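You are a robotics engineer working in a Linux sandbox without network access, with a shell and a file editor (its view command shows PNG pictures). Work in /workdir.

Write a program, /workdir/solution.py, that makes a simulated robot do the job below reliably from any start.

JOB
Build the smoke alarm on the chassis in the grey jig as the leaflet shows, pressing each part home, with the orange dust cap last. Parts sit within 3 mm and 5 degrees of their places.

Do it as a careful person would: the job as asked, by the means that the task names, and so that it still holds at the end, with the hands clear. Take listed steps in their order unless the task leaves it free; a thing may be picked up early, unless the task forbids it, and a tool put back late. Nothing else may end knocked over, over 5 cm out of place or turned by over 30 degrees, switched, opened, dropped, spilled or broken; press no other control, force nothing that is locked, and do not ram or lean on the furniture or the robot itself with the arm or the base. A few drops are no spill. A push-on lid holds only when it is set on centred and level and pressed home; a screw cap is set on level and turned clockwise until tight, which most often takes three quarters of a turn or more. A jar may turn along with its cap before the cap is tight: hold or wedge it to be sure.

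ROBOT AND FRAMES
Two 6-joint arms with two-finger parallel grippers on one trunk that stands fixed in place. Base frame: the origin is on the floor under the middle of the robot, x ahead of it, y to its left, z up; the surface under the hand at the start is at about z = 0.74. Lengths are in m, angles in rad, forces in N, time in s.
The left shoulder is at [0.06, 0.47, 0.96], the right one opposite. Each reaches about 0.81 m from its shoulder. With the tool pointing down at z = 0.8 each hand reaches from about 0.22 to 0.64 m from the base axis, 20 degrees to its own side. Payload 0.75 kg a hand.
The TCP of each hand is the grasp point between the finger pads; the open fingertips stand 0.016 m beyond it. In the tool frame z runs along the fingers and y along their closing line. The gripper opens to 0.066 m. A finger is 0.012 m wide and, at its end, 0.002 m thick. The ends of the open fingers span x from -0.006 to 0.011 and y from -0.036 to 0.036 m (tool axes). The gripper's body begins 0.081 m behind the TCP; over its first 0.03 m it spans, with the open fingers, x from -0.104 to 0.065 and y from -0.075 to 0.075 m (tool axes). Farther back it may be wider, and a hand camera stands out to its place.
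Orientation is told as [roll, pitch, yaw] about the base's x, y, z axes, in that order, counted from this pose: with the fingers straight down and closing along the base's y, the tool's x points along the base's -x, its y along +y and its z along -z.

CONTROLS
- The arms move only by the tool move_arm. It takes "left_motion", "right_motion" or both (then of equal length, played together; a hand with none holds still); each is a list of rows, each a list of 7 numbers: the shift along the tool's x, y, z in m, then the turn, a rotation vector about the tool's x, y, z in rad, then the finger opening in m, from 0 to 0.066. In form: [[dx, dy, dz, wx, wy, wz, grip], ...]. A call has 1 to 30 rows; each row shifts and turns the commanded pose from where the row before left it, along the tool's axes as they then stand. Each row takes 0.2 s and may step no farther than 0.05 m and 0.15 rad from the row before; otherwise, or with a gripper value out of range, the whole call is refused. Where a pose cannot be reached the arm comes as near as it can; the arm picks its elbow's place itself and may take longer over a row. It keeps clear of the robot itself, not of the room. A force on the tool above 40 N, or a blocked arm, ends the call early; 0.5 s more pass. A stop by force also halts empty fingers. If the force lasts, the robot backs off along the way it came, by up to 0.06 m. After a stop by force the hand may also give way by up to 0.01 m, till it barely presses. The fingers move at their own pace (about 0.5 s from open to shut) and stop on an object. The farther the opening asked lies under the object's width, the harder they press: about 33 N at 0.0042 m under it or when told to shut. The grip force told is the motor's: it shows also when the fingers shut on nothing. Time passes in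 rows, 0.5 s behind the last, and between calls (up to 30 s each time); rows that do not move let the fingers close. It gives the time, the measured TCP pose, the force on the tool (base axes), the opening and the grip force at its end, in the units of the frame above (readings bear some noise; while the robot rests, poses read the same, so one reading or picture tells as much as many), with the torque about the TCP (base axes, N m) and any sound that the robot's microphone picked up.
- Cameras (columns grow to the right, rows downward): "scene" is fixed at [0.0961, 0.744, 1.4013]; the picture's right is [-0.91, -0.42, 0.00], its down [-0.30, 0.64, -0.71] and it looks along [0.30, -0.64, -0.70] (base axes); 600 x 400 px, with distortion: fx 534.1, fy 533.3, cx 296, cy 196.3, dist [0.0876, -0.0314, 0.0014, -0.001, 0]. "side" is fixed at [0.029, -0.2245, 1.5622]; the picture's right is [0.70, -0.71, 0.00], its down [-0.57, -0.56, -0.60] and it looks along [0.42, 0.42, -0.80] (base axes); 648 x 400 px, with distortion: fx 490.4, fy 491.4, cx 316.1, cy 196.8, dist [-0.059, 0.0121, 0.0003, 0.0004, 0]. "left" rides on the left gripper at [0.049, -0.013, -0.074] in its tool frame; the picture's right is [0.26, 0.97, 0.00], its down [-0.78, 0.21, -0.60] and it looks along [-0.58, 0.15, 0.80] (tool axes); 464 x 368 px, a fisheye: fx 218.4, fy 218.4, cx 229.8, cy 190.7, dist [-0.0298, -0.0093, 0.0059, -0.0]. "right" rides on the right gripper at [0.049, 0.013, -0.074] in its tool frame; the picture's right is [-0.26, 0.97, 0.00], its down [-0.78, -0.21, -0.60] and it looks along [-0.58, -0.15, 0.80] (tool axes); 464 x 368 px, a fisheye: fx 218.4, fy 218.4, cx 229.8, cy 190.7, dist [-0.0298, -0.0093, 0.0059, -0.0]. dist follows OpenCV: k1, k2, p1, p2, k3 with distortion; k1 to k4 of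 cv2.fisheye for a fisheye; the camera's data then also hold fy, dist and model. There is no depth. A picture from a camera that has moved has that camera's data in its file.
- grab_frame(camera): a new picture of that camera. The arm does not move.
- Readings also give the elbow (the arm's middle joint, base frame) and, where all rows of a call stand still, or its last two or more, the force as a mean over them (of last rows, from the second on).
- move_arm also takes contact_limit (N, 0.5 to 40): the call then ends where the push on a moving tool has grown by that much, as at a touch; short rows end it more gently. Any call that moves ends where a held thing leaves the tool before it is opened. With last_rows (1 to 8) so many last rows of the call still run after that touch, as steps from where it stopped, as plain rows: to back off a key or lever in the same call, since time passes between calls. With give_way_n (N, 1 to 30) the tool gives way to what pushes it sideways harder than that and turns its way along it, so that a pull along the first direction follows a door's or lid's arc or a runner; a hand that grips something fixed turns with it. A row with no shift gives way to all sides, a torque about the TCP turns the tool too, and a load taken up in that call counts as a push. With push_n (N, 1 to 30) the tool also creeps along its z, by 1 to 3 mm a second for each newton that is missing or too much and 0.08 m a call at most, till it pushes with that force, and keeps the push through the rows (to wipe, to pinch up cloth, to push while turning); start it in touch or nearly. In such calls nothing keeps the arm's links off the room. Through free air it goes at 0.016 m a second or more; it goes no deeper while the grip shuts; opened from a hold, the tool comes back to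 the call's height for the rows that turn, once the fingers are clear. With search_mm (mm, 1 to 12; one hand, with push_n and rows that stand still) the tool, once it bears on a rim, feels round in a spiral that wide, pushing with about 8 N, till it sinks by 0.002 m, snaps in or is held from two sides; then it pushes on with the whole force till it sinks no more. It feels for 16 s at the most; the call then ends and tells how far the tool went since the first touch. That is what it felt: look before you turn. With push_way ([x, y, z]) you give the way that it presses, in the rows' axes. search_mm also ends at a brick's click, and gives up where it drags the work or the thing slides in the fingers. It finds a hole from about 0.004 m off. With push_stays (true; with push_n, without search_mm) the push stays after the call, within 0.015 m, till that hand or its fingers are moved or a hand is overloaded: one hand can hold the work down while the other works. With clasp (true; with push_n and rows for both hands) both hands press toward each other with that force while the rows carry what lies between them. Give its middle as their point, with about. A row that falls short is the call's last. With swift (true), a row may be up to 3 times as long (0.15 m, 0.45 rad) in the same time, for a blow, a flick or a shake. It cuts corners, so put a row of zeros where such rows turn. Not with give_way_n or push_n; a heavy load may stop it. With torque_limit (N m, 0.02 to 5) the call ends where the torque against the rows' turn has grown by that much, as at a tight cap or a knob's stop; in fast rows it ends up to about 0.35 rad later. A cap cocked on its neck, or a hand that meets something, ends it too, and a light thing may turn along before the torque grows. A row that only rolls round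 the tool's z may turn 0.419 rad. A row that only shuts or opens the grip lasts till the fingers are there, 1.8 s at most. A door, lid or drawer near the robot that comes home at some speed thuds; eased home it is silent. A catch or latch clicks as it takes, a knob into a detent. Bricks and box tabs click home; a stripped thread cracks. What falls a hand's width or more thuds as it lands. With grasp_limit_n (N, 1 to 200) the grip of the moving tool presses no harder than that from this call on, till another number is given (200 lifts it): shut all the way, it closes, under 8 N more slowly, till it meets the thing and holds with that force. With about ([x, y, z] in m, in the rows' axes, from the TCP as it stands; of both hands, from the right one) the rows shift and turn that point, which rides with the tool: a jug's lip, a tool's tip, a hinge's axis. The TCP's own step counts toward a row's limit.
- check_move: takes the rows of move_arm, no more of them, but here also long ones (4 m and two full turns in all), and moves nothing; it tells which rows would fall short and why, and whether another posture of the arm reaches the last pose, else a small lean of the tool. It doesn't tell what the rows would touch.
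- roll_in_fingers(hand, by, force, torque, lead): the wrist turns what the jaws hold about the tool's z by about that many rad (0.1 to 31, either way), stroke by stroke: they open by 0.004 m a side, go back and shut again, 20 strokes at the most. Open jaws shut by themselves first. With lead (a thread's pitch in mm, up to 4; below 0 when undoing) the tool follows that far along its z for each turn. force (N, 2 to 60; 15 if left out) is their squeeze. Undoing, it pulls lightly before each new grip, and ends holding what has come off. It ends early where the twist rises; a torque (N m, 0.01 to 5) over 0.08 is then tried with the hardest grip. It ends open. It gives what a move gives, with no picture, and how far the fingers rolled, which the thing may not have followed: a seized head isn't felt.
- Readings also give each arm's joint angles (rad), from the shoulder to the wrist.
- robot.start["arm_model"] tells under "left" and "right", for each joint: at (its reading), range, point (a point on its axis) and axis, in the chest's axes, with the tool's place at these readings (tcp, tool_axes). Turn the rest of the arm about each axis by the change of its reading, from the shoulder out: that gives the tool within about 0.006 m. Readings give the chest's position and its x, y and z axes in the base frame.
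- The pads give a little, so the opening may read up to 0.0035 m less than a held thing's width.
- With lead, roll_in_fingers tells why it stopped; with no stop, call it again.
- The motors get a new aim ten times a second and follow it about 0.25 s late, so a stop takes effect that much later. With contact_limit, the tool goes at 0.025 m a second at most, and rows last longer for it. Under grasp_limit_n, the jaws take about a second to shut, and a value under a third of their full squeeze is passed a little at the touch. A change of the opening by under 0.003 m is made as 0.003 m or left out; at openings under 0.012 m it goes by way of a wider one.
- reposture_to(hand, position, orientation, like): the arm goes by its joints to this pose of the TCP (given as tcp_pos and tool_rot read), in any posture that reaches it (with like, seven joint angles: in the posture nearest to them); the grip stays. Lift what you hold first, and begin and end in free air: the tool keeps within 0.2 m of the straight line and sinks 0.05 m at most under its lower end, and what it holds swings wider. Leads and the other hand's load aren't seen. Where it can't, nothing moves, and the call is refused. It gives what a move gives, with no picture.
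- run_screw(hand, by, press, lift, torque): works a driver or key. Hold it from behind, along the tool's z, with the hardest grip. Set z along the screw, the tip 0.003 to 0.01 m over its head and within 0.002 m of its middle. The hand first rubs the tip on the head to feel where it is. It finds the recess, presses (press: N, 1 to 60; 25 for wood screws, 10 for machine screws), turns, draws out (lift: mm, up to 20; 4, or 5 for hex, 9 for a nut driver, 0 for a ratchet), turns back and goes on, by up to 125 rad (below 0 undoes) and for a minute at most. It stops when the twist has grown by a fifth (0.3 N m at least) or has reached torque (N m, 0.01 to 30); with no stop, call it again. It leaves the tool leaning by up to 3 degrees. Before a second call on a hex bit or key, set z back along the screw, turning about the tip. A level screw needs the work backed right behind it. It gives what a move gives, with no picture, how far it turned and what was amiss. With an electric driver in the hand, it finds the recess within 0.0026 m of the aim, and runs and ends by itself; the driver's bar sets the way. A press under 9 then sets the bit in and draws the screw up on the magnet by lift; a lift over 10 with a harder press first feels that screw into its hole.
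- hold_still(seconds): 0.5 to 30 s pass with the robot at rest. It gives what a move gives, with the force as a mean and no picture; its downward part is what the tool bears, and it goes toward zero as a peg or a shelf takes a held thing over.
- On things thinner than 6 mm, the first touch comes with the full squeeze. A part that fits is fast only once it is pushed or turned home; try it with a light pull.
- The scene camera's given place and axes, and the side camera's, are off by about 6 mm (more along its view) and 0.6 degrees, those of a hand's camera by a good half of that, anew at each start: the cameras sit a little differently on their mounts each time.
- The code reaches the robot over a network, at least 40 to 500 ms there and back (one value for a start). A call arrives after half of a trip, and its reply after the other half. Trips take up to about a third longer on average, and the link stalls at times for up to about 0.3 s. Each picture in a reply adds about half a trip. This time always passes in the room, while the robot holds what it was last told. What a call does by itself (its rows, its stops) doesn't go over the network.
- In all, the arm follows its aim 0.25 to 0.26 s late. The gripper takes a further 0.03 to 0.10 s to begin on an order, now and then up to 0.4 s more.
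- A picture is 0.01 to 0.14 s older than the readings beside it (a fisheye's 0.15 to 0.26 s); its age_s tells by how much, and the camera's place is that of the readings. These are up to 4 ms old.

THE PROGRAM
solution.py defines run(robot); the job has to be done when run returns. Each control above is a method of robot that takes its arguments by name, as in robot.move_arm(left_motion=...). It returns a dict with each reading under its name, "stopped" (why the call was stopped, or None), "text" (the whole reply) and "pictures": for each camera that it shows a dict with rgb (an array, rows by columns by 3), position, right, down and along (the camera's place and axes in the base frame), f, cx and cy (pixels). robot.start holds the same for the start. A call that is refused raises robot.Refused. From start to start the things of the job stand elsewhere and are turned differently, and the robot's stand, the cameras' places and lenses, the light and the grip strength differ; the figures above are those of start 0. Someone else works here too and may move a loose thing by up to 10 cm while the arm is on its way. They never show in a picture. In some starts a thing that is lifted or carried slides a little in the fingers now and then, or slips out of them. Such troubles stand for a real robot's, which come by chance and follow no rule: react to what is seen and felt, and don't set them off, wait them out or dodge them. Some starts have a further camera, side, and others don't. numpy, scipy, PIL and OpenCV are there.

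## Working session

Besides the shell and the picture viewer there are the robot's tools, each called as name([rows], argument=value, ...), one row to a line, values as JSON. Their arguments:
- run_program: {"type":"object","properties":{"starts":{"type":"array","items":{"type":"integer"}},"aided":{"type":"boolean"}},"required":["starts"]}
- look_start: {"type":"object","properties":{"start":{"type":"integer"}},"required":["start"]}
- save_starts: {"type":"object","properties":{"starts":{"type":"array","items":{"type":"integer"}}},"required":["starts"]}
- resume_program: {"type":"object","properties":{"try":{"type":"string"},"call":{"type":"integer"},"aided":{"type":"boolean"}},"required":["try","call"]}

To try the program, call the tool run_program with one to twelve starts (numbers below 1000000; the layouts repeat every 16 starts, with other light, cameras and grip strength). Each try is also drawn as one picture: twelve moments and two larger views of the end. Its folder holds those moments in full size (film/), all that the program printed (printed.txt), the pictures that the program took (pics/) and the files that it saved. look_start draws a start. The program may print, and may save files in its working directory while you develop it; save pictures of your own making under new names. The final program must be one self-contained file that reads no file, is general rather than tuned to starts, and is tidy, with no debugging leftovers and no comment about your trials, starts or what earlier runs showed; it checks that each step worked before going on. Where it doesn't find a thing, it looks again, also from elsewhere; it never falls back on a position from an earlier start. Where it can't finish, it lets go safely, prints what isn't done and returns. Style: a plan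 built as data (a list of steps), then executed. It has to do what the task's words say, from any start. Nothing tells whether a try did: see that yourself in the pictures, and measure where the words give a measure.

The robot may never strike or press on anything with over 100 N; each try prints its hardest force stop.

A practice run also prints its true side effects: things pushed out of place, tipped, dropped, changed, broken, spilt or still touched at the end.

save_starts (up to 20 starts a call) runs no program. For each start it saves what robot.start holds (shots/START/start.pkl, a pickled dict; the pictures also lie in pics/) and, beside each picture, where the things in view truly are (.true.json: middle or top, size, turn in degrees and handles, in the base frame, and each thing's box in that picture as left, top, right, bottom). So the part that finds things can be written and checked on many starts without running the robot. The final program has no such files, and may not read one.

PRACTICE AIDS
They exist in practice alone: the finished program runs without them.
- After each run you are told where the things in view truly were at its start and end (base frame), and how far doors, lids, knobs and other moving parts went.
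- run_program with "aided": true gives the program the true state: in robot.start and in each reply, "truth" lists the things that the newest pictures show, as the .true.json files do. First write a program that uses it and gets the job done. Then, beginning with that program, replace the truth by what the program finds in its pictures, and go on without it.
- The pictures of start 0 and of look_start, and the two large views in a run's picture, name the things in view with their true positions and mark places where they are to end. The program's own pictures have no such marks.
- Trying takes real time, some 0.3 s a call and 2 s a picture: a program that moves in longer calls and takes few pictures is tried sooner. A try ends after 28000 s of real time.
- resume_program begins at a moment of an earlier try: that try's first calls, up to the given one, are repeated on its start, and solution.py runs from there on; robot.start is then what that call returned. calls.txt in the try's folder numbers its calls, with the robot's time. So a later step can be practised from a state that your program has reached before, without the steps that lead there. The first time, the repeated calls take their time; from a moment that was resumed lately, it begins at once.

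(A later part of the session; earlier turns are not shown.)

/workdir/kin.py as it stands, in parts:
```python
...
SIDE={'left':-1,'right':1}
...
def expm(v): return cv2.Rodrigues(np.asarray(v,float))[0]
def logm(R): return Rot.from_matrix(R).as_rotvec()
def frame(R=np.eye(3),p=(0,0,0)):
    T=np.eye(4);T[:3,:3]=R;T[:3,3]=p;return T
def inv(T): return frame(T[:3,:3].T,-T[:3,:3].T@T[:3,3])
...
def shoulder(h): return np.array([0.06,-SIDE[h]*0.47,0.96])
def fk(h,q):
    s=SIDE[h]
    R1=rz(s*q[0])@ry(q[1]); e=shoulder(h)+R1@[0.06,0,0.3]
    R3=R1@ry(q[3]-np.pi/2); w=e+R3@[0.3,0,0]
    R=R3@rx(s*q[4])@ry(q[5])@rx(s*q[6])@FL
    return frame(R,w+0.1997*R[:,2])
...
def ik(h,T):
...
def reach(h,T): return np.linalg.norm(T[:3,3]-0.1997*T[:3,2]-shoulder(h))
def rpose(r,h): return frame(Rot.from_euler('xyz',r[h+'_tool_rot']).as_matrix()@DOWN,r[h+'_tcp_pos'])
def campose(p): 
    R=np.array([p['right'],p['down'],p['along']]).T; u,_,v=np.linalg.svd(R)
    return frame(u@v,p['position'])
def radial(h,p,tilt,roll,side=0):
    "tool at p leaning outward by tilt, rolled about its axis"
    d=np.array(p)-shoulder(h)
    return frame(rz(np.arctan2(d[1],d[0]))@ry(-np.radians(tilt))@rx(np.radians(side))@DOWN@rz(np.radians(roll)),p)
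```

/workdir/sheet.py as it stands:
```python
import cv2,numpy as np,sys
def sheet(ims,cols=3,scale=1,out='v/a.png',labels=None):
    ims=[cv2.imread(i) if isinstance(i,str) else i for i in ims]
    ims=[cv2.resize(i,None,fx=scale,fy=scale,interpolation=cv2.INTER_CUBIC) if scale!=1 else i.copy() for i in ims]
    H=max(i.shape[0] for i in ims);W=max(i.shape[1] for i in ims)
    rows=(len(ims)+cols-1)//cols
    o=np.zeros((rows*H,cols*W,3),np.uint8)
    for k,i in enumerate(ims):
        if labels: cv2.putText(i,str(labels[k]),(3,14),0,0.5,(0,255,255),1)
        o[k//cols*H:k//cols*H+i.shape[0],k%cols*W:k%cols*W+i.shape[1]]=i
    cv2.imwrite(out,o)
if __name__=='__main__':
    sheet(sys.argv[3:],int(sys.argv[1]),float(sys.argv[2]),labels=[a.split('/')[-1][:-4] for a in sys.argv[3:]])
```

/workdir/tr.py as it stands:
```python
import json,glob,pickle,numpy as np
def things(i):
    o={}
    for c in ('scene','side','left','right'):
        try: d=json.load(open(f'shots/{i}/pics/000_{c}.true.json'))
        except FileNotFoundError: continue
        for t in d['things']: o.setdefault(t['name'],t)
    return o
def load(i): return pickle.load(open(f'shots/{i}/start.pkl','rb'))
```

run_program(starts=[0,1,2,6])

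```text
start 0: the program ran to its end; ended at 129 s after 113 calls; force stops 0; side effects: none; picture: runs/005_start0/film.png
truly, at the start (base frame, m): insect screen middle [0.487, -0.067, 0.755], turned -20.0 degrees; test plunger middle [0.561, 0.25, 0.756], turned -94.0 degrees; red light pipe middle [0.418, -0.073, 0.761], turned 90.0 degrees; small circuit board middle [0.339, 0.327, 0.761], turned -125.0 degrees; blue light emitter middle [0.64, 0.128, 0.744], turned -4.0 degrees; yellow light sensor middle [0.617, 0.016, 0.744], turned -122.0 degrees; lithium cell middle [0.413, 0.134, 0.748], turned 162.0 degrees; brass horn middle [0.352, 0.065, 0.747], turned 142.0 degrees; smoke chamber middle [0.319, 0.134, 0.753], turned -5.0 degrees; alarm cover middle [0.559, 0.332, 0.764], turned -91.0 degrees; orange dust cap middle [0.451, 0.286, 0.75], turned -119.0 degrees; pink board rest middle [0.316, 0.306, 0.747], turned -94.0 degrees; alarm chassis middle [0.52, 0.14, 0.758], turned -90.0 degrees; pink parts holder middle [0.448, -0.042, 0.747], turned -90.0 degrees; red tape gun middle [0.474, 0.512, 0.769], turned 5.0 degrees; alarm leaflet middle [0.771, 0.139, 0.873], turned -89.0 degrees
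truly, at the end (base frame, m): insect screen middle [0.487, -0.067, 0.755], turned -20.0 degrees; test plunger middle [0.561, 0.25, 0.756], turned -94.0 degrees; red light pipe middle [0.418, -0.073, 0.761], turned 90.0 degrees; small circuit board middle [0.339, 0.327, 0.761], turned -125.0 degrees; blue light emitter middle [0.64, 0.128, 0.744], turned -4.0 degrees; lithium cell middle [0.413, 0.134, 0.748], turned 162.0 degrees; brass horn middle [0.352, 0.065, 0.747], turned 142.0 degrees; smoke chamber middle [0.319, 0.134, 0.753], turned -5.0 degrees; alarm cover middle [0.559, 0.332, 0.764], turned -91.0 degrees; orange dust cap middle [0.451, 0.286, 0.75], turned -119.0 degrees; alarm chassis middle [0.52, 0.14, 0.758], turned -90.0 degrees; pink parts holder middle [0.448, -0.042, 0.747], turned -90.0 degrees; pink board rest middle [0.316, 0.306, 0.747], turned -94.0 degrees; alarm leaflet middle [0.771, 0.139, 0.873], turned -89.0 degrees; main circuit board middle [0.465, -0.415, 0.769], turned -90.0 degrees; dark board rest middle [0.465, -0.415, 0.747], turned -90.0 degrees
go right [ 0.3 -0.3  1. ] err [-0.7  1.6 -0.6] [ 0.44  0.17 -0.3 ] None 3.0 [3.7, 4.0, 2.3] reach 0.379
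go left [0.47 0.12 0.85] err [-1.9  2.9  0.4] [0.33 0.21 0.51] None 5.3 [-6.8, 5.6, -0.2] reach 0.512
go left [0.47 0.12 0.85] err [-1.8  2.7  0.5] [0.33 0.21 0.51] None 6.8 [-6.0, 5.0, 0.8] reach 0.512
go left [0.47 0.12 0.85] err [-1.6  2.5  0.6] [0.25 0.13 0.51] None 8.2 [-5.5, 4.7, 1.2] reach 0.512
go left [0.47 0.12 0.85] err [-1.3  2.2  0.9] [0.25 0.13 0.51] None 9.6 [-4.6, 4.5, 1.1] reach 0.512
axis 0 1:(0.7 -0.1 -0.6) 2:(2.3 -0.3 -0.1) 3:(2.8 -0.2 -0.4) 4:(4.2 -0.2 -1.1) 5:(4.9 -0.2 -0.7) 6:(5.5 -0.0 -0.4) 7:(7.1 -0.3 -1.1) 8:(7.6 -0.2 -0.9) 7:(7.7 -0.3 -0.8) 6:(7.9 -0.1 -0.5) 5:(8.3 -0.2 -0.5) 4:(8.2 -0.2 -1.4) 3:(6.7 0.0 -3.6) 2:(4.9 -0.2 -6.1) 1:(3.5 -0.1 -7.6) 0:(3.0 -0.2 -8.1) -1:(1.9 -0.4 -9.3) -2:(1.0 -0.1 -9.8) -3:(-0.9 -0.1 -10.0) -4:(-2.0 -0.1 -9.9) -3:(-2.1 -0.1 -9.9) -2:(-2.5 -0.2 -9.8) -1:(-2.8 -0.1 -9.7) 0:(-1.7 -0.1 -8.2) 33.6
axis 1 1:(-1.6 -0.2 -7.9) 2:(-1.1 -0.1 -7.4) 3:(-0.8 -0.0 -7.0) 4:(-0.7 0.2 -6.8) 5:(-1.0 2.1 -6.9) 6:(-0.7 3.5 -6.4) 7:(-0.4 4.2 -6.3) 8:(-0.1 5.5 -6.0) 7:(0.1 5.6 -5.8) 6:(0.0 5.5 -5.7) 5:(0.2 5.6 -5.5) 4:(0.5 5.4 -5.6) 3:(0.6 5.3 -5.4) 2:(0.5 5.0 -5.3) 1:(0.4 3.9 -5.0) 0:(0.5 3.6 -4.9) -1:(1.0 1.6 -4.8) -2:(1.2 1.4 -4.6) -3:(1.2 0.2 -4.6) -4:(1.1 -1.4 -4.3) -3:(1.4 -1.5 -4.2) -2:(1.4 -1.5 -4.1) -1:(1.4 -1.5 -4.0) 0:(1.4 -1.5 -4.0) 57.5
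axis 2 1:(1.4 -1.5 -3.9) 2:(0.9 -1.5 -4.0) 3:(0.5 -1.2 -3.9) 4:(0.6 -1.2 -3.8) 5:(-0.5 -1.2 -3.7) 6:(-0.9 -1.1 -3.5) 7:(-1.1 -1.2 -3.3) 8:(-1.2 -1.4 -2.7) 7:(-1.0 -1.3 -2.4) 6:(-0.5 -1.3 -2.0) 5:(0.2 -1.4 -1.7) 4:(1.5 -1.3 -1.5) 3:(1.8 -1.2 -1.4) 2:(2.1 -1.2 -1.3) 1:(3.2 -1.2 -1.0) 0:(3.1 -1.2 -1.0) -1:(3.4 -1.2 -1.1) -2:(4.0 -1.0 -1.1) -3:(4.5 -0.9 -1.1) -4:(4.6 -0.9 -1.2) -3:(4.5 -0.9 -1.4) -2:(3.9 -0.9 -1.6) -1:(3.7 -1.1 -1.7) 0:(3.0 -1.2 -2.2) 81.4
0 1 [ 1.9 -0.9 -9.3]; 0 -1 [ 0.2 -0.7 -0.5]; 1 1 [ 2.5  0.7 -0.5]; 1 -1 [ 2.8 -1.  -0.7]; 2 1 [ 4.5 -1.1  6.6]; 2 -1 [ -2.6  -0.9 -14.4]; 
0 1 [  2.3  -0.9 -10.2]; 0 -1 [ 0.8 -0.8 -0.4]; 1 1 [ 2.3 -0.2 -0.3]; 1 -1 [ 3.1  0.3 -0.4]; 2 1 [5.5 0.1 5.3]; 2 -1 [ -1.8   0.4 -15. ]; 
0 1 [  1.4   0.2 -10.2]; 0 -1 [1.6 0.2 1.3]; 1 1 [3.  0.3 1.5]; 1 -1 [ 3.3 -0.3  1.6]; 2 1 [ 5.7 -0.1  5.9]; 2 -1 [ -2.6  -0.2 -14.2]; 
wall 1798313716.3645027 1798313852.0013223

start 1: the program ran to its end; ended at 121 s after 113 calls; force stops 0; side effects: none; picture: runs/005_start1/film.png
truly, at the start (base frame, m): insect screen middle [0.451, -0.083, 0.755], turned -74.0 degrees; test plunger middle [0.358, 0.116, 0.756], turned 150.0 degrees; red light pipe middle [0.363, -0.105, 0.761], turned 93.0 degrees; small circuit board middle [0.349, -0.043, 0.762], turned -154.0 degrees; blue light emitter middle [0.274, -0.004, 0.746], turned -14.0 degrees; yellow light sensor middle [0.414, -0.142, 0.744], turned -172.0 degrees; lithium cell middle [0.572, -0.053, 0.748], turned 172.0 degrees; brass horn middle [0.353, 0.148, 0.747], turned -163.0 degrees; smoke chamber middle [0.473, -0.013, 0.759], turned -103.0 degrees; alarm cover middle [0.501, 0.235, 0.764], turned -119.0 degrees; orange dust cap middle [0.349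, 0.227, 0.75], turned 94.0 degrees; pink board rest middle [0.275, 0.22, 0.747], turned -90.0 degrees; alarm chassis middle [0.47, 0.09, 0.758], turned -90.0 degrees; pink parts holder middle [0.392, -0.072, 0.747], turned -87.0 degrees; red tape gun middle [0.424, 0.462, 0.769], turned 5.0 degrees; alarm leaflet middle [0.707, 0.173, 0.873], turned -93.0 degrees
truly, at the end (base frame, m): insect screen middle [0.451, -0.083, 0.755], turned -74.0 degrees; test plunger middle [0.358, 0.116, 0.756], turned 150.0 degrees; red light pipe middle [0.363, -0.105, 0.761], turned 93.0 degrees; small circuit board middle [0.349, -0.043, 0.762], turned -154.0 degrees; blue light emitter middle [0.274, -0.004, 0.746], turned -14.0 degrees; yellow light sensor middle [0.414, -0.142, 0.744], turned -172.0 degrees; lithium cell middle [0.572, -0.053, 0.748], turned 172.0 degrees; brass horn middle [0.353, 0.148, 0.747], turned -163.0 degrees; smoke chamber middle [0.473, -0.013, 0.759], turned -103.0 degrees; alarm cover middle [0.501, 0.235, 0.764], turned -119.0 degrees; orange dust cap middle [0.349, 0.227, 0.75], turned 94.0 degrees; alarm chassis middle [0.47, 0.09, 0.758], turned -90.0 degrees; pink board rest middle [0.275, 0.22, 0.747], turned -90.0 degrees; pink parts holder middle [0.392, -0.072, 0.747], turned -87.0 degrees; alarm leaflet middle [0.707, 0.173, 0.873], turned -93.0 degrees; main circuit board middle [0.415, -0.465, 0.769], turned -90.0 degrees
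go right [ 0.3 -0.3  1. ] err [-0.7  0.8 -0.9] [ 0.32  0.44 -0.19] None 3.1 [4.3, 3.7, 0.6] reach 0.379
go left [0.47 0.12 0.85] err [-2.3 -1.2  0.8] [ 0.21  0.24 -0.14] None 5.6 [-5.9, 5.0, 0.4] reach 0.512
go left [0.47 0.12 0.85] err [-2.  -1.3  0.9] [ 0.21  0.24 -0.02] None 7.0 [-6.1, 3.7, 1.1] reach 0.512
go left [0.47 0.12 0.85] err [-1.8 -1.4  1. ] [ 0.13  0.15 -0.02] None 8.3 [-5.9, 4.1, 0.6] reach 0.512
go left [0.47 0.12 0.85] err [-1.6 -1.4  0.9] [ 0.13  0.15 -0.02] None 9.6 [-4.6, 4.0, 0.6] reach 0.512
axis 0 1:(1.0 0.2 0.4) 2:(1.3 0.3 0.1) 3:(2.9 0.3 0.4) 4:(3.7 0.6 0.0) 5:(4.6 0.4 -0.9) 6:(5.4 0.5 -0.7) 7:(5.9 0.7 -1.2) 8:(7.8 0.2 -1.3) 7:(8.0 0.2 -1.3) 6:(8.5 0.3 -1.3) 5:(8.3 0.3 -1.6) 4:(5.9 0.8 -4.1) 3:(4.6 0.6 -6.3) 2:(4.1 0.7 -7.2) 1:(2.5 0.7 -8.9) 0:(1.3 0.7 -10.1) -1:(-0.1 0.9 -10.0) -2:(-1.4 0.9 -10.3) -3:(-1.6 0.9 -10.3) -4:(-3.2 1.2 -9.6) -3:(-3.3 1.3 -9.6) -2:(-3.4 1.3 -9.4) -1:(-3.6 1.3 -9.3) 0:(-2.1 1.2 -7.2) 31.9
axis 1 1:(-2.0 1.3 -7.0) 2:(-1.9 1.4 -6.8) 3:(-1.4 2.5 -6.6) 4:(-1.7 3.3 -6.3) 5:(-1.4 4.6 -6.1) 6:(-1.4 5.3 -6.3) 7:(-1.3 6.6 -6.0) 8:(-1.2 6.9 -5.9) 7:(-1.1 7.0 -5.8) 6:(-0.9 7.1 -5.5) 5:(-0.8 7.1 -5.4) 4:(-0.6 7.1 -5.3) 3:(-0.5 7.1 -5.3) 2:(-0.4 6.1 -5.2) 1:(-0.4 5.6 -5.3) 0:(-0.3 4.5 -5.1) -1:(-0.1 3.7 -5.0) -2:(-0.2 3.0 -5.1) -3:(-0.2 1.5 -4.9) -4:(-0.3 0.9 -4.8) -3:(-0.2 0.9 -4.8) -2:(-0.2 0.9 -4.7) -1:(-0.4 0.7 -4.6) 0:(-0.4 0.7 -4.6) 54.2
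axis 2 1:(-0.9 0.8 -4.5) 2:(-1.1 1.0 -4.4) 3:(-1.4 1.0 -4.3) 4:(-1.6 1.1 -4.1) 5:(-1.8 0.9 -4.0) 6:(-1.7 1.1 -3.7) 7:(-2.0 1.0 -3.0) 8:(-2.0 1.0 -2.7) 7:(-1.9 1.0 -2.5) 6:(-1.8 1.1 -2.5) 5:(-1.5 1.1 -2.3) 4:(-0.3 1.2 -1.6) 3:(0.2 1.3 -1.5) 2:(0.5 1.2 -1.4) 1:(1.3 1.2 -1.5) 0:(1.4 1.2 -1.5) -1:(1.7 1.3 -2.0) -2:(2.1 1.4 -2.0) -3:(2.0 1.4 -2.1) -4:(2.6 1.4 -2.2) -3:(2.2 1.5 -2.3) -2:(2.0 1.5 -2.5) -1:(1.5 1.4 -2.6) 0:(1.0 1.5 -2.7) 76.3
0 1 [ 0.3  1.5 -9.6]; 0 -1 [ 0.6  1.6 -0.1]; 1 1 [2.4 2.1 0.4]; 1 -1 [2.2 1.9 0.1]; 2 1 [2.5 1.7 5.1]; 2 -1 [ -2.6   1.8 -13.3]; 
0 1 [  1.1   2.  -10.2]; 0 -1 [-1.1  1.7 -1. ]; 1 1 [ 1.2  1.1 -1.5]; 1 -1 [ 0.3  0.8 -2.9]; 2 1 [2.7 0.6 5.6]; 2 -1 [ -4.5   1.  -15. ]; 
0 1 [ -0.6   1.2 -10.2]; 0 -1 [-1.4  1.  -0.1]; 1 1 [ 1.1  0.4 -0.6]; 1 -1 [ 1.1  1.9 -0.8]; 2 1 [4.7 1.8 4.8]; 2 -1 [ -3.3   1.8 -14.7]; 
wall 1798313716.4644263 1798313846.6638188

start 2: the program ran to its end; ended at 117 s after 113 calls; force stops 0; side effects: none; picture: runs/005_start2/film.png
truly, at the start (base frame, m): insect screen middle [0.321, -0.105, 0.755], turned -165.0 degrees; test plunger middle [0.6, -0.211, 0.756], turned -39.0 degrees; red light pipe middle [0.351, -0.184, 0.761], turned 87.0 degrees; small circuit board middle [0.348, 0.013, 0.747], turned 161.0 degrees; blue light emitter middle [0.403, -0.221, 0.749], turned -12.0 degrees; yellow light sensor middle [0.601, 0.069, 0.744], turned -77.0 degrees; lithium cell middle [0.585, -0.072, 0.748], turned -30.0 degrees; brass horn middle [0.595, -0.145, 0.747], turned -63.0 degrees; smoke chamber middle [0.272, -0.161, 0.759], turned 160.0 degrees; alarm cover middle [0.454, 0.165, 0.764], turned -171.0 degrees; orange dust cap middle [0.345, 0.149, 0.75], turned 109.0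 degrees; alarm chassis middle [0.47, -0.01, 0.758], turned -90.0 degrees; pink board rest middle [0.275, 0.12, 0.747], turned -90.0 degrees; pink parts holder middle [0.382, -0.154, 0.747], turned -93.0 degrees; red tape gun middle [0.424, 0.362, 0.769], turned 5.0 degrees; alarm leaflet middle [0.732, 0.021, 0.873], turned -93.0 degrees
truly, at the end (base frame, m): insect screen middle [0.321, -0.105, 0.755], turned -165.0 degrees; test plunger middle [0.6, -0.211, 0.756], turned -39.0 degrees; red light pipe middle [0.351, -0.184, 0.761], turned 87.0 degrees; small circuit board middle [0.348, 0.013, 0.747], turned 161.0 degrees; blue light emitter middle [0.403, -0.221, 0.749], turned -12.0 degrees; yellow light sensor middle [0.601, 0.069, 0.744], turned -77.0 degrees; lithium cell middle [0.585, -0.072, 0.748], turned -30.0 degrees; brass horn middle [0.595, -0.145, 0.747], turned -63.0 degrees; smoke chamber middle [0.272, -0.161, 0.759], turned 160.0 degrees; alarm cover middle [0.454, 0.165, 0.764], turned -171.0 degrees; orange dust cap middle [0.345, 0.149, 0.75], turned 109.0 degrees; alarm chassis middle [0.47, -0.01, 0.758], turned -90.0 degrees; pink board rest middle [0.275, 0.12, 0.747], turned -90.0 degrees; red tape gun middle [0.424, 0.362, 0.769], turned 5.0 degrees; alarm leaflet middle [0.732, 0.021, 0.873], turned -93.0 degrees; pink parts holder middle [0.382, -0.154, 0.747], turned -93.0 degrees
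go right [ 0.3 -0.3  1. ] err [ 2.1 -1.  -1.5] [-0.09 -0.07 -0.7 ] None 2.3 [3.7, 2.7, 1.7] reach 0.379
go left [0.47 0.12 0.85] err [ 0.2 -4.9  2.8] [-0.47  0.06  0.31] None 5.2 [3.4, -2.9, 1.4] reach 0.512
go left [0.47 0.12 0.85] err [ 0.1 -4.8  2.5] [-0.5   0.02  0.25] None 6.5 [1.2, -2.2, 1.7] reach 0.512
go left [0.47 0.12 0.85] err [-0.1 -4.7  2.3] [-0.43  0.1   0.19] None 7.8 [1.3, -2.4, 1.3] reach 0.512
go left [0.47 0.12 0.85] err [-0.2 -4.4  2.3] [-0.43  0.1   0.19] None 9.1 [2.6, -1.3, 1.2] reach 0.512
axis 0 1:(0.0 0.0 -0.1) 2:(0.0 0.0 -0.2) 3:(-0.3 0.0 -0.2) 4:(-0.3 -0.1 -0.9) 5:(1.1 0.1 -0.4) 6:(1.4 0.1 -0.3) 7:(2.7 0.1 -1.0) 8:(2.8 0.1 -1.0) 7:(3.0 0.2 -0.9) 6:(3.2 0.9 -0.8) 5:(3.2 1.2 -0.9) 4:(2.6 1.1 -1.8) 3:(1.4 1.5 -3.3) 2:(-0.0 1.3 -4.9) 1:(-0.6 1.5 -6.0) 0:(-2.1 1.4 -7.8) -1:(-3.4 1.4 -9.3) -2:(-4.0 1.5 -9.8) -3:(-5.1 1.5 -9.7) -4:(-5.8 1.5 -10.1) -3:(-6.1 1.8 -9.5) -2:(-6.1 1.8 -9.4) -1:(-6.2 1.8 -9.2) 0:(-5.9 1.8 -8.0) 30.6
axis 1 1:(-5.7 1.9 -7.7) 2:(-5.8 2.5 -7.8) 3:(-5.4 4.0 -7.7) 4:(-5.4 5.1 -7.3) 5:(-5.3 5.1 -7.1) 6:(-5.0 6.3 -7.0) 7:(-5.1 7.2 -7.0) 8:(-5.0 8.1 -6.6) 7:(-4.8 8.1 -6.4) 6:(-5.1 8.1 -6.3) 5:(-5.0 8.1 -6.1) 4:(-4.7 8.4 -6.1) 3:(-4.6 8.3 -6.0) 2:(-4.6 7.9 -5.9) 1:(-4.1 5.6 -5.7) 0:(-4.1 5.2 -5.5) -1:(-4.2 3.7 -5.6) -2:(-4.2 3.5 -5.4) -3:(-4.2 2.0 -5.0) -4:(-3.9 0.3 -5.0) -3:(-3.7 0.2 -4.8) -2:(-3.6 0.2 -4.7) -1:(-3.3 0.1 -4.8) 0:(-3.2 0.2 -4.8) 52.2
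axis 2 1:(-3.4 0.3 -4.8) 2:(-3.7 0.4 -4.7) 3:(-3.9 0.5 -4.6) 4:(-4.2 0.5 -4.5) 5:(-4.6 0.6 -3.5) 6:(-4.6 0.6 -3.3) 7:(-5.0 0.7 -3.2) 8:(-5.8 0.7 -3.2) 7:(-5.5 0.8 -2.9) 6:(-4.5 0.6 -2.5) 5:(-4.3 0.7 -2.3) 4:(-4.1 0.7 -2.1) 3:(-3.1 1.2 -1.9) 2:(-2.7 1.2 -1.9) 1:(-2.1 1.1 -1.6) 0:(-1.5 1.2 -1.6) -1:(-1.5 1.3 -1.6) -2:(-1.0 1.4 -1.6) -3:(-0.2 1.4 -1.6) -4:(-0.3 1.4 -1.8) -3:(-0.4 1.4 -1.9) -2:(-0.5 1.5 -2.1) -1:(-0.4 1.6 -2.1) 0:(-1.1 1.7 -2.3) 74.0
0 1 [ -2.5   1.4 -10.6]; 0 -1 [-4.8  1.7 -0.7]; 1 1 [-0.9  2.3 -0.7]; 1 -1 [ 0.3  3.4 -0.8]; 2 1 [0.5 3.4 5.7]; 2 -1 [ -7.7   3.4 -14.5]; 
0 1 [ -5.3   3.3 -11. ]; 0 -1 [-5.5  3.2 -1.3]; 1 1 [-2.3  1.3 -0.8]; 1 -1 [-2.6  0.6 -0.9]; 2 1 [2.2 0.4 4.6]; 2 -1 [ -5.6   1.5 -15.2]; 
0 1 [ -4.2   1.5 -10.1]; 0 -1 [-3.6  1.4 -1.8]; 1 1 [-3.4  3.5 -2.2]; 1 -1 [-4.6  2.6 -2.2]; 2 1 [-0.9  2.3  4.6]; 2 -1 [ -8.    2.4 -17.3]; 
wall 1798313716.4287598 1798313842.2476203

start 6: the program ran to its end; ended at 139 s after 113 calls; force stops 0; side effects: none; picture: runs/005_start6/film.png
truly, at the start (base frame, m): insect screen middle [0.546, -0.111, 0.749], turned 131.0 degrees; test plunger middle [0.494, -0.108, 0.762], turned 148.0 degrees; red light pipe middle [0.36, -0.096, 0.761], turned 90.0 degrees; small circuit board middle [0.324, 0.024, 0.751], turned -12.0 degrees; blue light emitter middle [0.55, -0.008, 0.744], turned 28.0 degrees; yellow light sensor middle [0.457, -0.04, 0.75], turned 164.0 degrees; lithium cell middle [0.471, 0.001, 0.755], turned 0.0 degrees; brass horn middle [0.359, 0.107, 0.747], turned -12.0 degrees; smoke chamber middle [0.435, -0.155, 0.753], turned -5.0 degrees; alarm cover middle [0.423, 0.304, 0.764], turned -82.0 degrees; orange dust cap middle [0.373, 0.182, 0.75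], turned -171.0 degrees; pink parts holder middle [0.39, -0.065, 0.747], turned -90.0 degrees; pink board rest middle [0.275, 0.22, 0.747], turned -90.0 degrees; alarm chassis middle [0.47, 0.09, 0.758], turned -90.0 degrees; alarm leaflet middle [0.698, 0.125, 0.873], turned -90.0 degrees; main circuit board middle [0.415, -0.465, 0.769], turned -90.0 degrees
truly, at the end (base frame, m): insect screen middle [0.546, -0.111, 0.749], turned 131.0 degrees; test plunger middle [0.494, -0.108, 0.762], turned 148.0 degrees; red light pipe middle [0.36, -0.096, 0.761], turned 90.0 degrees; small circuit board middle [0.324, 0.024, 0.751], turned -12.0 degrees; blue light emitter middle [0.55, -0.008, 0.744], turned 28.0 degrees; yellow light sensor middle [0.457, -0.04, 0.75], turned 164.0 degrees; lithium cell middle [0.471, 0.001, 0.755], turned 0.0 degrees; brass horn middle [0.359, 0.107, 0.747], turned -12.0 degrees; smoke chamber middle [0.435, -0.155, 0.753], turned -5.0 degrees; alarm cover middle [0.423, 0.304, 0.764], turned -82.0 degrees; orange dust cap middle [0.373, 0.182, 0.75], turned -171.0 degrees; alarm chassis middle [0.47, 0.09, 0.758], turned -90.0 degrees; pink parts holder middle [0.39, -0.065, 0.747], turned -90.0 degrees; alarm leaflet middle [0.698, 0.125, 0.873], turned -90.0 degrees; pink board rest middle [0.275, 0.22, 0.747], turned -90.0 degrees; main circuit board middle [0.415, -0.465, 0.769], turned -90.0 degrees
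go right [ 0.3 -0.3  1. ] err [-0.3  1.4 -1.5] [ 0.3   0.07 -0.02] None 3.0 [2.9, 3.2, 1.7] reach 0.379
go left [0.47 0.12 0.85] err [-4.2 -1.5  1.6] [0.22 0.61 0.45] None 6.0 [-5.5, 4.5, 0.8] reach 0.512
go left [0.47 0.12 0.85] err [-4.  -1.7  1.7] [0.19 0.48 0.12] None 7.5 [-4.9, 3.4, 0.8] reach 0.512
go left [0.47 0.12 0.85] err [-3.9 -1.9  1.7] [ 0.02  0.63 -0.09] None 9.1 [-4.6, 4.0, 1.0] reach 0.512
go left [0.47 0.12 0.85] err [-3.7 -1.9  1.7] [ 0.02  0.63 -0.09] None 10.6 [-5.6, 3.7, 0.8] reach 0.512
axis 0 1:(1.2 0.2 -0.3) 2:(2.1 0.2 -0.5) 3:(3.1 0.3 -0.8) 4:(4.3 0.5 -0.8) 5:(5.1 0.4 -1.0) 6:(6.1 0.4 -1.4) 7:(7.1 0.6 -0.8) 8:(8.3 0.5 -0.4) 7:(8.6 0.7 -0.7) 6:(9.0 0.8 -0.7) 5:(7.5 0.9 -2.9) 4:(6.0 1.0 -4.5) 3:(5.5 1.1 -5.4) 2:(3.4 1.2 -9.3) 1:(3.4 1.2 -9.2) 0:(1.3 1.5 -11.3) -1:(0.2 1.3 -10.6) -2:(-0.2 1.4 -10.8) -3:(-2.1 1.6 -10.8) -4:(-2.1 1.5 -9.4) -3:(-2.1 1.6 -9.4) -2:(-2.2 1.7 -9.2) -1:(-2.4 1.7 -9.1) 0:(-1.2 1.6 -7.3) 36.9
axis 1 1:(-1.0 1.6 -7.0) 2:(-0.9 1.8 -6.8) 3:(-0.7 2.2 -6.6) 4:(-0.8 3.5 -6.4) 5:(-0.5 4.9 -6.3) 6:(-0.4 5.3 -6.2) 7:(-0.6 6.7 -5.8) 8:(0.0 7.2 -5.8) 7:(0.0 7.5 -5.7) 6:(0.1 7.6 -5.6) 5:(0.1 7.6 -5.5) 4:(0.1 7.6 -5.5) 3:(0.1 7.6 -5.4) 2:(0.2 7.5 -5.4) 1:(0.1 6.4 -5.3) 0:(0.2 4.9 -5.1) -1:(0.2 4.7 -5.0) -2:(0.3 3.4 -5.1) -3:(0.4 3.2 -5.0) -4:(0.4 2.2 -4.9) -3:(0.2 2.0 -4.9) -2:(0.4 1.9 -4.7) -1:(0.4 1.9 -4.7) 0:(0.5 1.9 -4.6) 62.9
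axis 2 1:(0.5 1.9 -4.5) 2:(0.2 2.0 -4.5) 3:(-0.5 2.0 -4.4) 4:(-1.0 2.0 -4.4) 5:(-1.0 2.0 -4.2) 6:(-1.4 2.0 -3.9) 7:(-1.8 2.0 -3.7) 8:(-1.8 2.0 -3.4) 7:(-1.8 2.1 -3.1) 6:(-1.6 2.2 -2.9) 5:(-1.2 2.1 -2.6) 4:(-0.7 2.2 -2.5) 3:(0.5 2.2 -2.1) 2:(0.9 2.2 -1.9) 1:(1.1 2.3 -1.9) 0:(1.4 2.2 -1.9) -1:(2.1 2.2 -1.9) -2:(2.5 2.4 -1.8) -3:(2.8 2.4 -1.9) -4:(3.1 2.5 -2.4) -3:(3.0 2.5 -2.6) -2:(2.7 2.6 -2.8) -1:(2.0 2.5 -2.8) 0:(1.8 2.5 -2.8) 89.0
0 1 [ 1.6  2.6 -9.3]; 0 -1 [-0.9  2.3  0.5]; 1 1 [ 1.4  2.8 -1.2]; 1 -1 [ 1.4  2.2 -0.6]; 2 1 [3.9 2.3 4.5]; 2 -1 [ -3.2   2.2 -14.6]; 
0 1 [ 0.6  2.2 -9.9]; 0 -1 [-0.5  2.6 -1.9]; 1 1 [ 2.3  2.8 -1.6]; 1 -1 [ 2.6  1.7 -1.5]; 2 1 [3.7 1.8 4.7]; 2 -1 [ -3.6   1.9 -14.9]; 
0 1 [  1.4   1.9 -11.5]; 0 -1 [-1.1  1.9 -1.2]; 1 1 [ 1.4  3.9 -1.4]; 1 -1 [ 1.8  3.3 -0.8]; 2 1 [4.9 3.2 2.8]; 2 -1 [ -3.5   3.2 -14.2]; 
wall 1798313716.4550478 1798313872.6365635
```

```bash
cd /workdir
cat > explore_base.py <<'E'
import pickle,time,sys
LOGF=open('trace.txt','w')
def say(*a): print(*a,file=LOGF,flush=True)
class Rig:
    def __init__(s,robot):
        s.robot=robot; s.last=robot.start; s.cmd={h:rpose(robot.start,h) for h in SIDE}; s.grip={h:0.066 for h in SIDE}; s.log=[]; s.moves=[]
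        s.truth={}; s.note(robot.start)
    def note(s,r):
        for t in r.get('truth',[]): s.truth[t['name']]=t
    def torows(s,h,P):
        D=[inv(a)@b for a,b in zip(P,P[1:])]
        return [[*map(float,d[:3,3]),*map(float,logm(d[:3,:3])),s.grip[h]] for d in D]
    def path(s,h,A,T,step=0.035):
        qa,qb=ik(h,A),ik(h,T)
        assert qb is not None,'unreachable'
        far=np.abs(qa-qb).max()>0.3
        rv=logm(A[:3,:3].T@T[:3,:3])
        n=int(max(np.linalg.norm(T[:3,3]-A[:3,3])/step,np.abs(qa-qb).max()/0.13 if far else np.linalg.norm(rv)/0.1))+1
        while True:
            P=[A]
            for i in range(1,n+1):
                u=i/n; p=A[:3,3]*(1-u)+T[:3,3]*u
                P.append(fk(h,qa*(1-u)+qb*u) if far else frame(A[:3,:3]@expm(rv*u),p))
            a=np.array(s.torows(h,P))
            if np.linalg.norm(a[:,:3],axis=1).max()<0.048 and np.linalg.norm(a[:,3:6],axis=1).max()<0.145: return P[1:]
            n+=2
    def play(s,h,P,**kw):
        R=s.torows(h,[s.cmd[h]]+P)
        for i in range(0,len(R),30): r=s.robot.move_arm(**{h+'_motion':R[i:i+30]},**kw)
        s.cmd[h]=P[-1]; s.last=r
        s.moves.append(dict(h=h,P=P,r={k:v for k,v in r.items() if k not in('pictures','arm_model','truth')}))
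        return r
    def go(s,h,*Ts,still=2,quiet=False,step=0.035,**kw):
        P=[];A=s.cmd[h]
        for T in Ts: P+=s.path(h,A,T,step); A=T
        r=s.play(h,P+[T]*still,**kw); M=rpose(r,h)
        if not quiet: say('go',h,T[:3,3].round(3),'err',((M-T)[:3,3]*1000).round(1),np.degrees(logm(M[:3,:3]@T[:3,:3].T)).round(2),r['stopped'],r['time_s'],r[h+'_ft_force'],'reach %.3f'%reach(h,T))
        return r
    def pic(s,h,tag=''):
        g=s.robot.grab_frame(camera=h); s.note(g)
        s.log.append(dict(tag=tag,cam=h,pic=g['pictures'][h],r={k:v for k,v in s.last.items() if k not in('pictures','arm_model')},truth=g.get('truth'),cmd=dict(s.cmd)))
        return g
    def save(s): pickle.dump(s.log,open('log.pkl','wb')); pickle.dump(s.moves,open('moves.pkl','wb'))
def up(T,dz): T=T.copy(); T[2,3]+=dz; return T
E
cat > ex3.py <<'E'
def run(robot):
    g=Rig(robot)
    home={h:radial(h,[0.27,-SIDE[h]*0.3,1.0],0,0) for h in SIDE}
    for h in SIDE: g.go(h,home[h]); g.pic(h,'home')
    for c in ('scene',): g.pic(c,'home')
    T=dict(g.truth)
    names=['alarm chassis','small circuit board','alarm cover','orange dust cap','blue light emitter','yellow light sensor','test plunger','lithium cell','brass horn','smoke chamber','insect screen','red light pipe']
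    body=np.array([[x,y,z,1] for x in(-.104,.065) for y in(-.075,.075) for z in (-.081,-.111)]+[[0,y,.016,1] for y in(-.036,.036)]).T
    for h in SIDE:
      for n in names:
        if n not in T: continue
        c=np.array(T[n]['centre']); top=T[n]['foot_top_z'][1]
        if min(SIDE,key=lambda k:np.linalg.norm(c-shoulder(k)))!=h: continue
        big=names.index(n)<3
        views=[(15,0,0.035),(20,80,0.03),(25,165,0.02),(20,-80,0.03),(0,-30,0.01),(35,-165,0.0),(35,0,0.0)] if big else [(10,0,0.02),(20,90,0.01),(30,165,0.01)]
        for tilt,roll,x in views:
            for extra in (0,10,20,30):
                for d in np.arange(0.03,0.12,0.004):
                    P=radial(h,c,tilt+extra,roll); P[:3,3]=c-P[:3,:3]@[x,0,d]
                    B=P@body
                    near=[t['foot_top_z'][1] for t in T.values() if np.linalg.norm(np.array(t['centre'])[:2]-P[:2,3])<0.11 and t['name']!='alarm leaflet']
                    if B[2,8:].min()>max(near+[top])+0.014 and B[2,:8].min()>0.82: break
                if reach(h,up(P,0.03))<0.59 and reach(h,P)<0.59: break
            else: continue
            if reach(h,P)<0.3 or B[0].max()>T['alarm chassis']['centre'][0]+0.2: continue
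            g.go(h,up(g.cmd[h],0.04),up(P,0.04),P,still=3); g.pic(h,n)
      g.go(h,up(g.cmd[h],0.05),home[h])
    g.save()
E
cat kin.py explore_base.py ex3.py > solution.py
```

```text
(no output)
```

run_program(starts=[13,8,11], aided=true)

```text
start 13: the program ran to its end; ended at 236 s after 94 calls; force stops 0; side effects: none; picture: runs/006_start13/film.png
truly, at the start (base frame, m): insect screen middle [0.411, 0.015, 0.755], turned 156.0 degrees; test plunger middle [0.436, 0.225, 0.756], turned 157.0 degrees; red light pipe middle [0.41, -0.046, 0.761], turned 90.0 degrees; small circuit board middle [0.342, 0.131, 0.747], turned 173.0 degrees; blue light emitter middle [0.419, 0.302, 0.744], turned -99.0 degrees; yellow light sensor middle [0.419, 0.124, 0.744], turned -101.0 degrees; lithium cell middle [0.281, -0.04, 0.748], turned 41.0 degrees; brass horn middle [0.434, -0.104, 0.747], turned 82.0 degrees; smoke chamber middle [0.603, -0.074, 0.753], turned 162.0 degrees; alarm cover middle [0.528, 0.314, 0.764], turned 147.0 degrees; orange dust cap middle [0.364, 0.375, 0.75], turned 103.0 degrees; pink board rest middle [0.325, 0.27, 0.747], turned -90.0 degrees; pink parts holder middle [0.44, -0.015, 0.747], turned -90.0 degrees; alarm chassis middle [0.52, 0.14, 0.758], turned -90.0 degrees; red tape gun middle [0.473, 0.512, 0.769], turned 5.0 degrees; alarm leaflet middle [0.766, 0.194, 0.873], turned -90.0 degrees
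truly, at the end (base frame, m): insect screen middle [0.411, 0.015, 0.755], turned 156.0 degrees; test plunger middle [0.436, 0.225, 0.756], turned 157.0 degrees; red light pipe middle [0.41, -0.046, 0.761], turned 90.0 degrees; small circuit board middle [0.342, 0.131, 0.747], turned 173.0 degrees; blue light emitter middle [0.419, 0.302, 0.744], turned -99.0 degrees; yellow light sensor middle [0.419, 0.124, 0.744], turned -101.0 degrees; lithium cell middle [0.281, -0.04, 0.748], turned 41.0 degrees; brass horn middle [0.434, -0.104, 0.747], turned 82.0 degrees; smoke chamber middle [0.603, -0.074, 0.753], turned 162.0 degrees; alarm cover middle [0.528, 0.314, 0.764], turned 147.0 degrees; orange dust cap middle [0.364, 0.375, 0.75], turned 103.0 degrees; pink board rest middle [0.325, 0.27, 0.747], turned -90.0 degrees; main circuit board middle [0.465, -0.415, 0.769], turned -90.0 degrees; dark board rest middle [0.465, -0.415, 0.747], turned -90.0 degrees; alarm chassis middle [0.52, 0.14, 0.758], turned -90.0 degrees; standby battery middle [0.575, -0.37, 0.771], turned -88.0 degrees

start 8: the program ran to its end; ended at 239 s after 94 calls; force stops 0; side effects: none; picture: runs/006_start8/film.png
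truly, at the start (base frame, m): insect screen middle [0.632, -0.163, 0.749], turned 74.0 degrees; test plunger middle [0.397, -0.093, 0.756], turned -58.0 degrees; red light pipe middle [0.422, -0.23, 0.761], turned 84.0 degrees; small circuit board middle [0.307, -0.042, 0.747], turned -97.0 degrees; blue light emitter middle [0.387, -0.035, 0.744], turned 148.0 degrees; yellow light sensor middle [0.299, -0.206, 0.744], turned 99.0 degrees; lithium cell middle [0.38, -0.313, 0.748], turned 89.0 degrees; brass horn middle [0.326, -0.136, 0.748], turned 85.0 degrees; smoke chamber middle [0.414, 0.022, 0.753], turned 180.0 degrees; alarm cover middle [0.577, 0.119, 0.764], turned 178.0 degrees; orange dust cap middle [0.395, 0.096, 0.75], turned -74.0 degrees; pink parts holder middle [0.455, -0.202, 0.747], turned -96.0 degrees; pink board rest middle [0.325, 0.07, 0.747], turned -90.0 degrees; alarm chassis middle [0.52, -0.06, 0.758], turned -90.0 degrees; standby battery middle [0.575, -0.57, 0.771], turned -88.0 degrees; main circuit board middle [0.465, -0.615, 0.769], turned -90.0 degrees
truly, at the end (base frame, m): insect screen middle [0.632, -0.163, 0.749], turned 74.0 degrees; test plunger middle [0.397, -0.093, 0.756], turned -58.0 degrees; red light pipe middle [0.422, -0.23, 0.761], turned 84.0 degrees; small circuit board middle [0.307, -0.042, 0.747], turned -97.0 degrees; blue light emitter middle [0.387, -0.035, 0.744], turned 148.0 degrees; yellow light sensor middle [0.299, -0.206, 0.744], turned 99.0 degrees; lithium cell middle [0.38, -0.313, 0.748], turned 89.0 degrees; brass horn middle [0.326, -0.136, 0.748], turned 85.0 degrees; smoke chamber middle [0.414, 0.022, 0.753], turned 180.0 degrees; alarm cover middle [0.577, 0.119, 0.764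], turned 178.0 degrees; orange dust cap middle [0.395, 0.096, 0.75], turned -74.0 degrees; red tape gun middle [0.474, 0.312, 0.769], turned 5.0 degrees; pink parts holder middle [0.455, -0.202, 0.747], turned -96.0 degrees; pink board rest middle [0.325, 0.07, 0.747], turned -90.0 degrees; brown shipping carton right bottom flap middle [0.338, 0.54, 0.745], turned to -0.0 degrees (shut 90.0, open 0.0); brown shipping carton back bottom flap middle [0.334, 0.575, 0.752], turned to 0.0 degrees (shut 90.0, open 0.0)
truly, parts that move: brown shipping carton right bottom flap turns from 90 (shut) to 0 (open) degrees: -0 at the start, -0 to -0 on the way, -0 at the end; brown shipping carton back bottom flap turns from 90 (shut) to 0 (open) degrees: 0 at the start, 0 to 0 on the way, 0 at the end; brown shipping carton right wall turns from 90 (shut) to 0 (open) degrees: 2 at the start, 2 to 2 on the way, 2 at the end; brown shipping carton right top flap turns from 90 (shut) to 0 (open) degrees: -0 at the start, -0 to -0 on the way, -0 at the end

start 11: the program ran to its end; ended at 212 s after 85 calls; force stops 0; side effects: none; picture: runs/006_start11/film.png
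truly, at the start (base frame, m): insect screen middle [0.496, -0.142, 0.753], turned 157.0 degrees; test plunger middle [0.32, 0.118, 0.756], turned 27.0 degrees; red light pipe middle [0.39, -0.099, 0.761], turned 89.0 degrees; small circuit board middle [0.361, 0.302, 0.747], turned 97.0 degrees; blue light emitter middle [0.337, 0.198, 0.744], turned 124.0 degrees; yellow light sensor middle [0.236, 0.113, 0.744], turned 38.0 degrees; lithium cell middle [0.373, 0.123, 0.748], turned -81.0 degrees; brass horn middle [0.564, 0.156, 0.747], turned -35.0 degrees; smoke chamber middle [0.581, 0.04, 0.753], turned 174.0 degrees; alarm cover middle [0.547, 0.242, 0.764], turned -86.0 degrees; orange dust cap middle [0.306, 0.056, 0.75], turned 18.0 degrees; pink parts holder middle [0.421, -0.068, 0.747], turned -91.0 degrees; pink board rest middle [0.275, 0.22, 0.747], turned -90.0 degrees; alarm chassis middle [0.47, 0.09, 0.758], turned -90.0 degrees; standby battery middle [0.525, -0.42, 0.771], turned -88.0 degrees; main circuit board middle [0.415, -0.465, 0.769], turned -90.0 degrees
truly, at the end (base frame, m): insect screen middle [0.496, -0.142, 0.753], turned 157.0 degrees; test plunger middle [0.32, 0.118, 0.756], turned 27.0 degrees; red light pipe middle [0.39, -0.099, 0.761], turned 89.0 degrees; small circuit board middle [0.361, 0.302, 0.747], turned 97.0 degrees; blue light emitter middle [0.337, 0.198, 0.744], turned 124.0 degrees; yellow light sensor middle [0.236, 0.113, 0.744], turned 38.0 degrees; lithium cell middle [0.373, 0.123, 0.748], turned -81.0 degrees; brass horn middle [0.564, 0.156, 0.747], turned -35.0 degrees; smoke chamber middle [0.581, 0.04, 0.753], turned 174.0 degrees; alarm cover middle [0.547, 0.242, 0.764], turned -86.0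 degrees; orange dust cap middle [0.306, 0.056, 0.75], turned 18.0 degrees; pink board rest middle [0.275, 0.22, 0.747], turned -90.0 degrees; main circuit board middle [0.415, -0.465, 0.769], turned -90.0 degrees; dark board rest middle [0.415, -0.465, 0.747], turned -90.0 degrees; red tape gun middle [0.424, 0.462, 0.769], turned 5.0 degrees; standby battery middle [0.525, -0.42, 0.771], turned -88.0 degrees
```

```bash
cd /workdir; cat > cam.py <<'E'
from kin import *
def project(pic,X):
    "camera-frame points -> pixels"
    X=np.asarray(X,float); k=pic['dist']
    if pic['model']=='fisheye':
        r=np.hypot(X[...,0],X[...,1])+1e-12; t=np.arctan2(r,X[...,2]); t2=t*t
        s=t*(1+t2*(k[0]+t2*(k[1]+t2*(k[2]+t2*k[3]))))/r
        return np.stack([pic['cx']+pic['f']*s*X[...,0],pic['cy']+pic['fy']*s*X[...,1]],-1)
    x,y=X[...,0]/X[...,2],X[...,1]/X[...,2]; r2=x*x+y*y; s=1+r2*(k[0]+r2*(k[1]+r2*k[4]))
    return np.stack([pic['cx']+pic['f']*(x*s+2*k[2]*x*y+k[3]*(r2+2*x*x)),pic['cy']+pic['fy']*(y*s+k[2]*(r2+2*y*y)+2*k[3]*x*y)],-1)
def unproject(pic,uv):
    uv=np.asarray(uv,float); k=pic['dist']
    x,y=(uv[...,0]-pic['cx'])/pic['f'],(uv[...,1]-pic['cy'])/pic['fy']
    if pic['model']=='fisheye':
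        r=np.hypot(x,y)+1e-12; t=r.copy()
        for _ in range(6): t2=np.minimum(t*t,3); t=r/(1+t2*(k[0]+t2*(k[1]+t2*(k[2]+t2*k[3]))))
        return np.stack([np.sin(t)*x/r,np.sin(t)*y/r,np.cos(t)],-1)
    a,b=x.copy(),y.copy()
    for _ in range(6):
        r2=a*a+b*b; s=1+r2*(k[0]+r2*(k[1]+r2*k[4]))
        a,b=(x-2*k[2]*a*b-k[3]*(r2+2*a*a))/s,(y-k[2]*(r2+2*b*b)-2*k[3]*a*b)/s
    d=np.stack([a,b,np.ones_like(a)],-1); return d/np.linalg.norm(d,axis=-1,keepdims=True)
def app(T,X): return np.asarray(X)@T[:3,:3].T+T[:3,3]
def virtual(pic,C,target,half,n=300):
    "pinhole view aimed at target, world up on top"
    z=np.array(target)-C[:3,3]; d=np.linalg.norm(z); z/=d
    x=np.cross(z,[0,0,1.]); x=x/np.linalg.norm(x); y=np.cross(z,x)
    u=np.linspace(-half,half,n); U,V=np.meshgrid(u,u)
    P=np.array(target)+U[...,None]*x+V[...,None]*y
    uv=project(pic,app(inv(C),P)).astype(np.float32)
    return cv2.remap(pic['rgb'],uv[...,0],uv[...,1],cv2.INTER_CUBIC)[:,:,::-1]
E
python3 - <<'E'
import pickle
from cam import *; from sheet import *; from tr import *
ims=[];lab=[]
for st in (13,8):
    L=pickle.load(open(f'runs/006_start{st}/log.pkl','rb')); T=things(st)
    for i,l in enumerate(L):
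        if l['tag'] in('small circuit board',):
            ims.append(virtual(l['pic'],campose(l['pic']),T[l['tag']]['centre'],0.058,470)); lab.append(f'{st}:{i}')
sheet(ims[:12],4,labels=lab)
E
```

```text
(no output)
```

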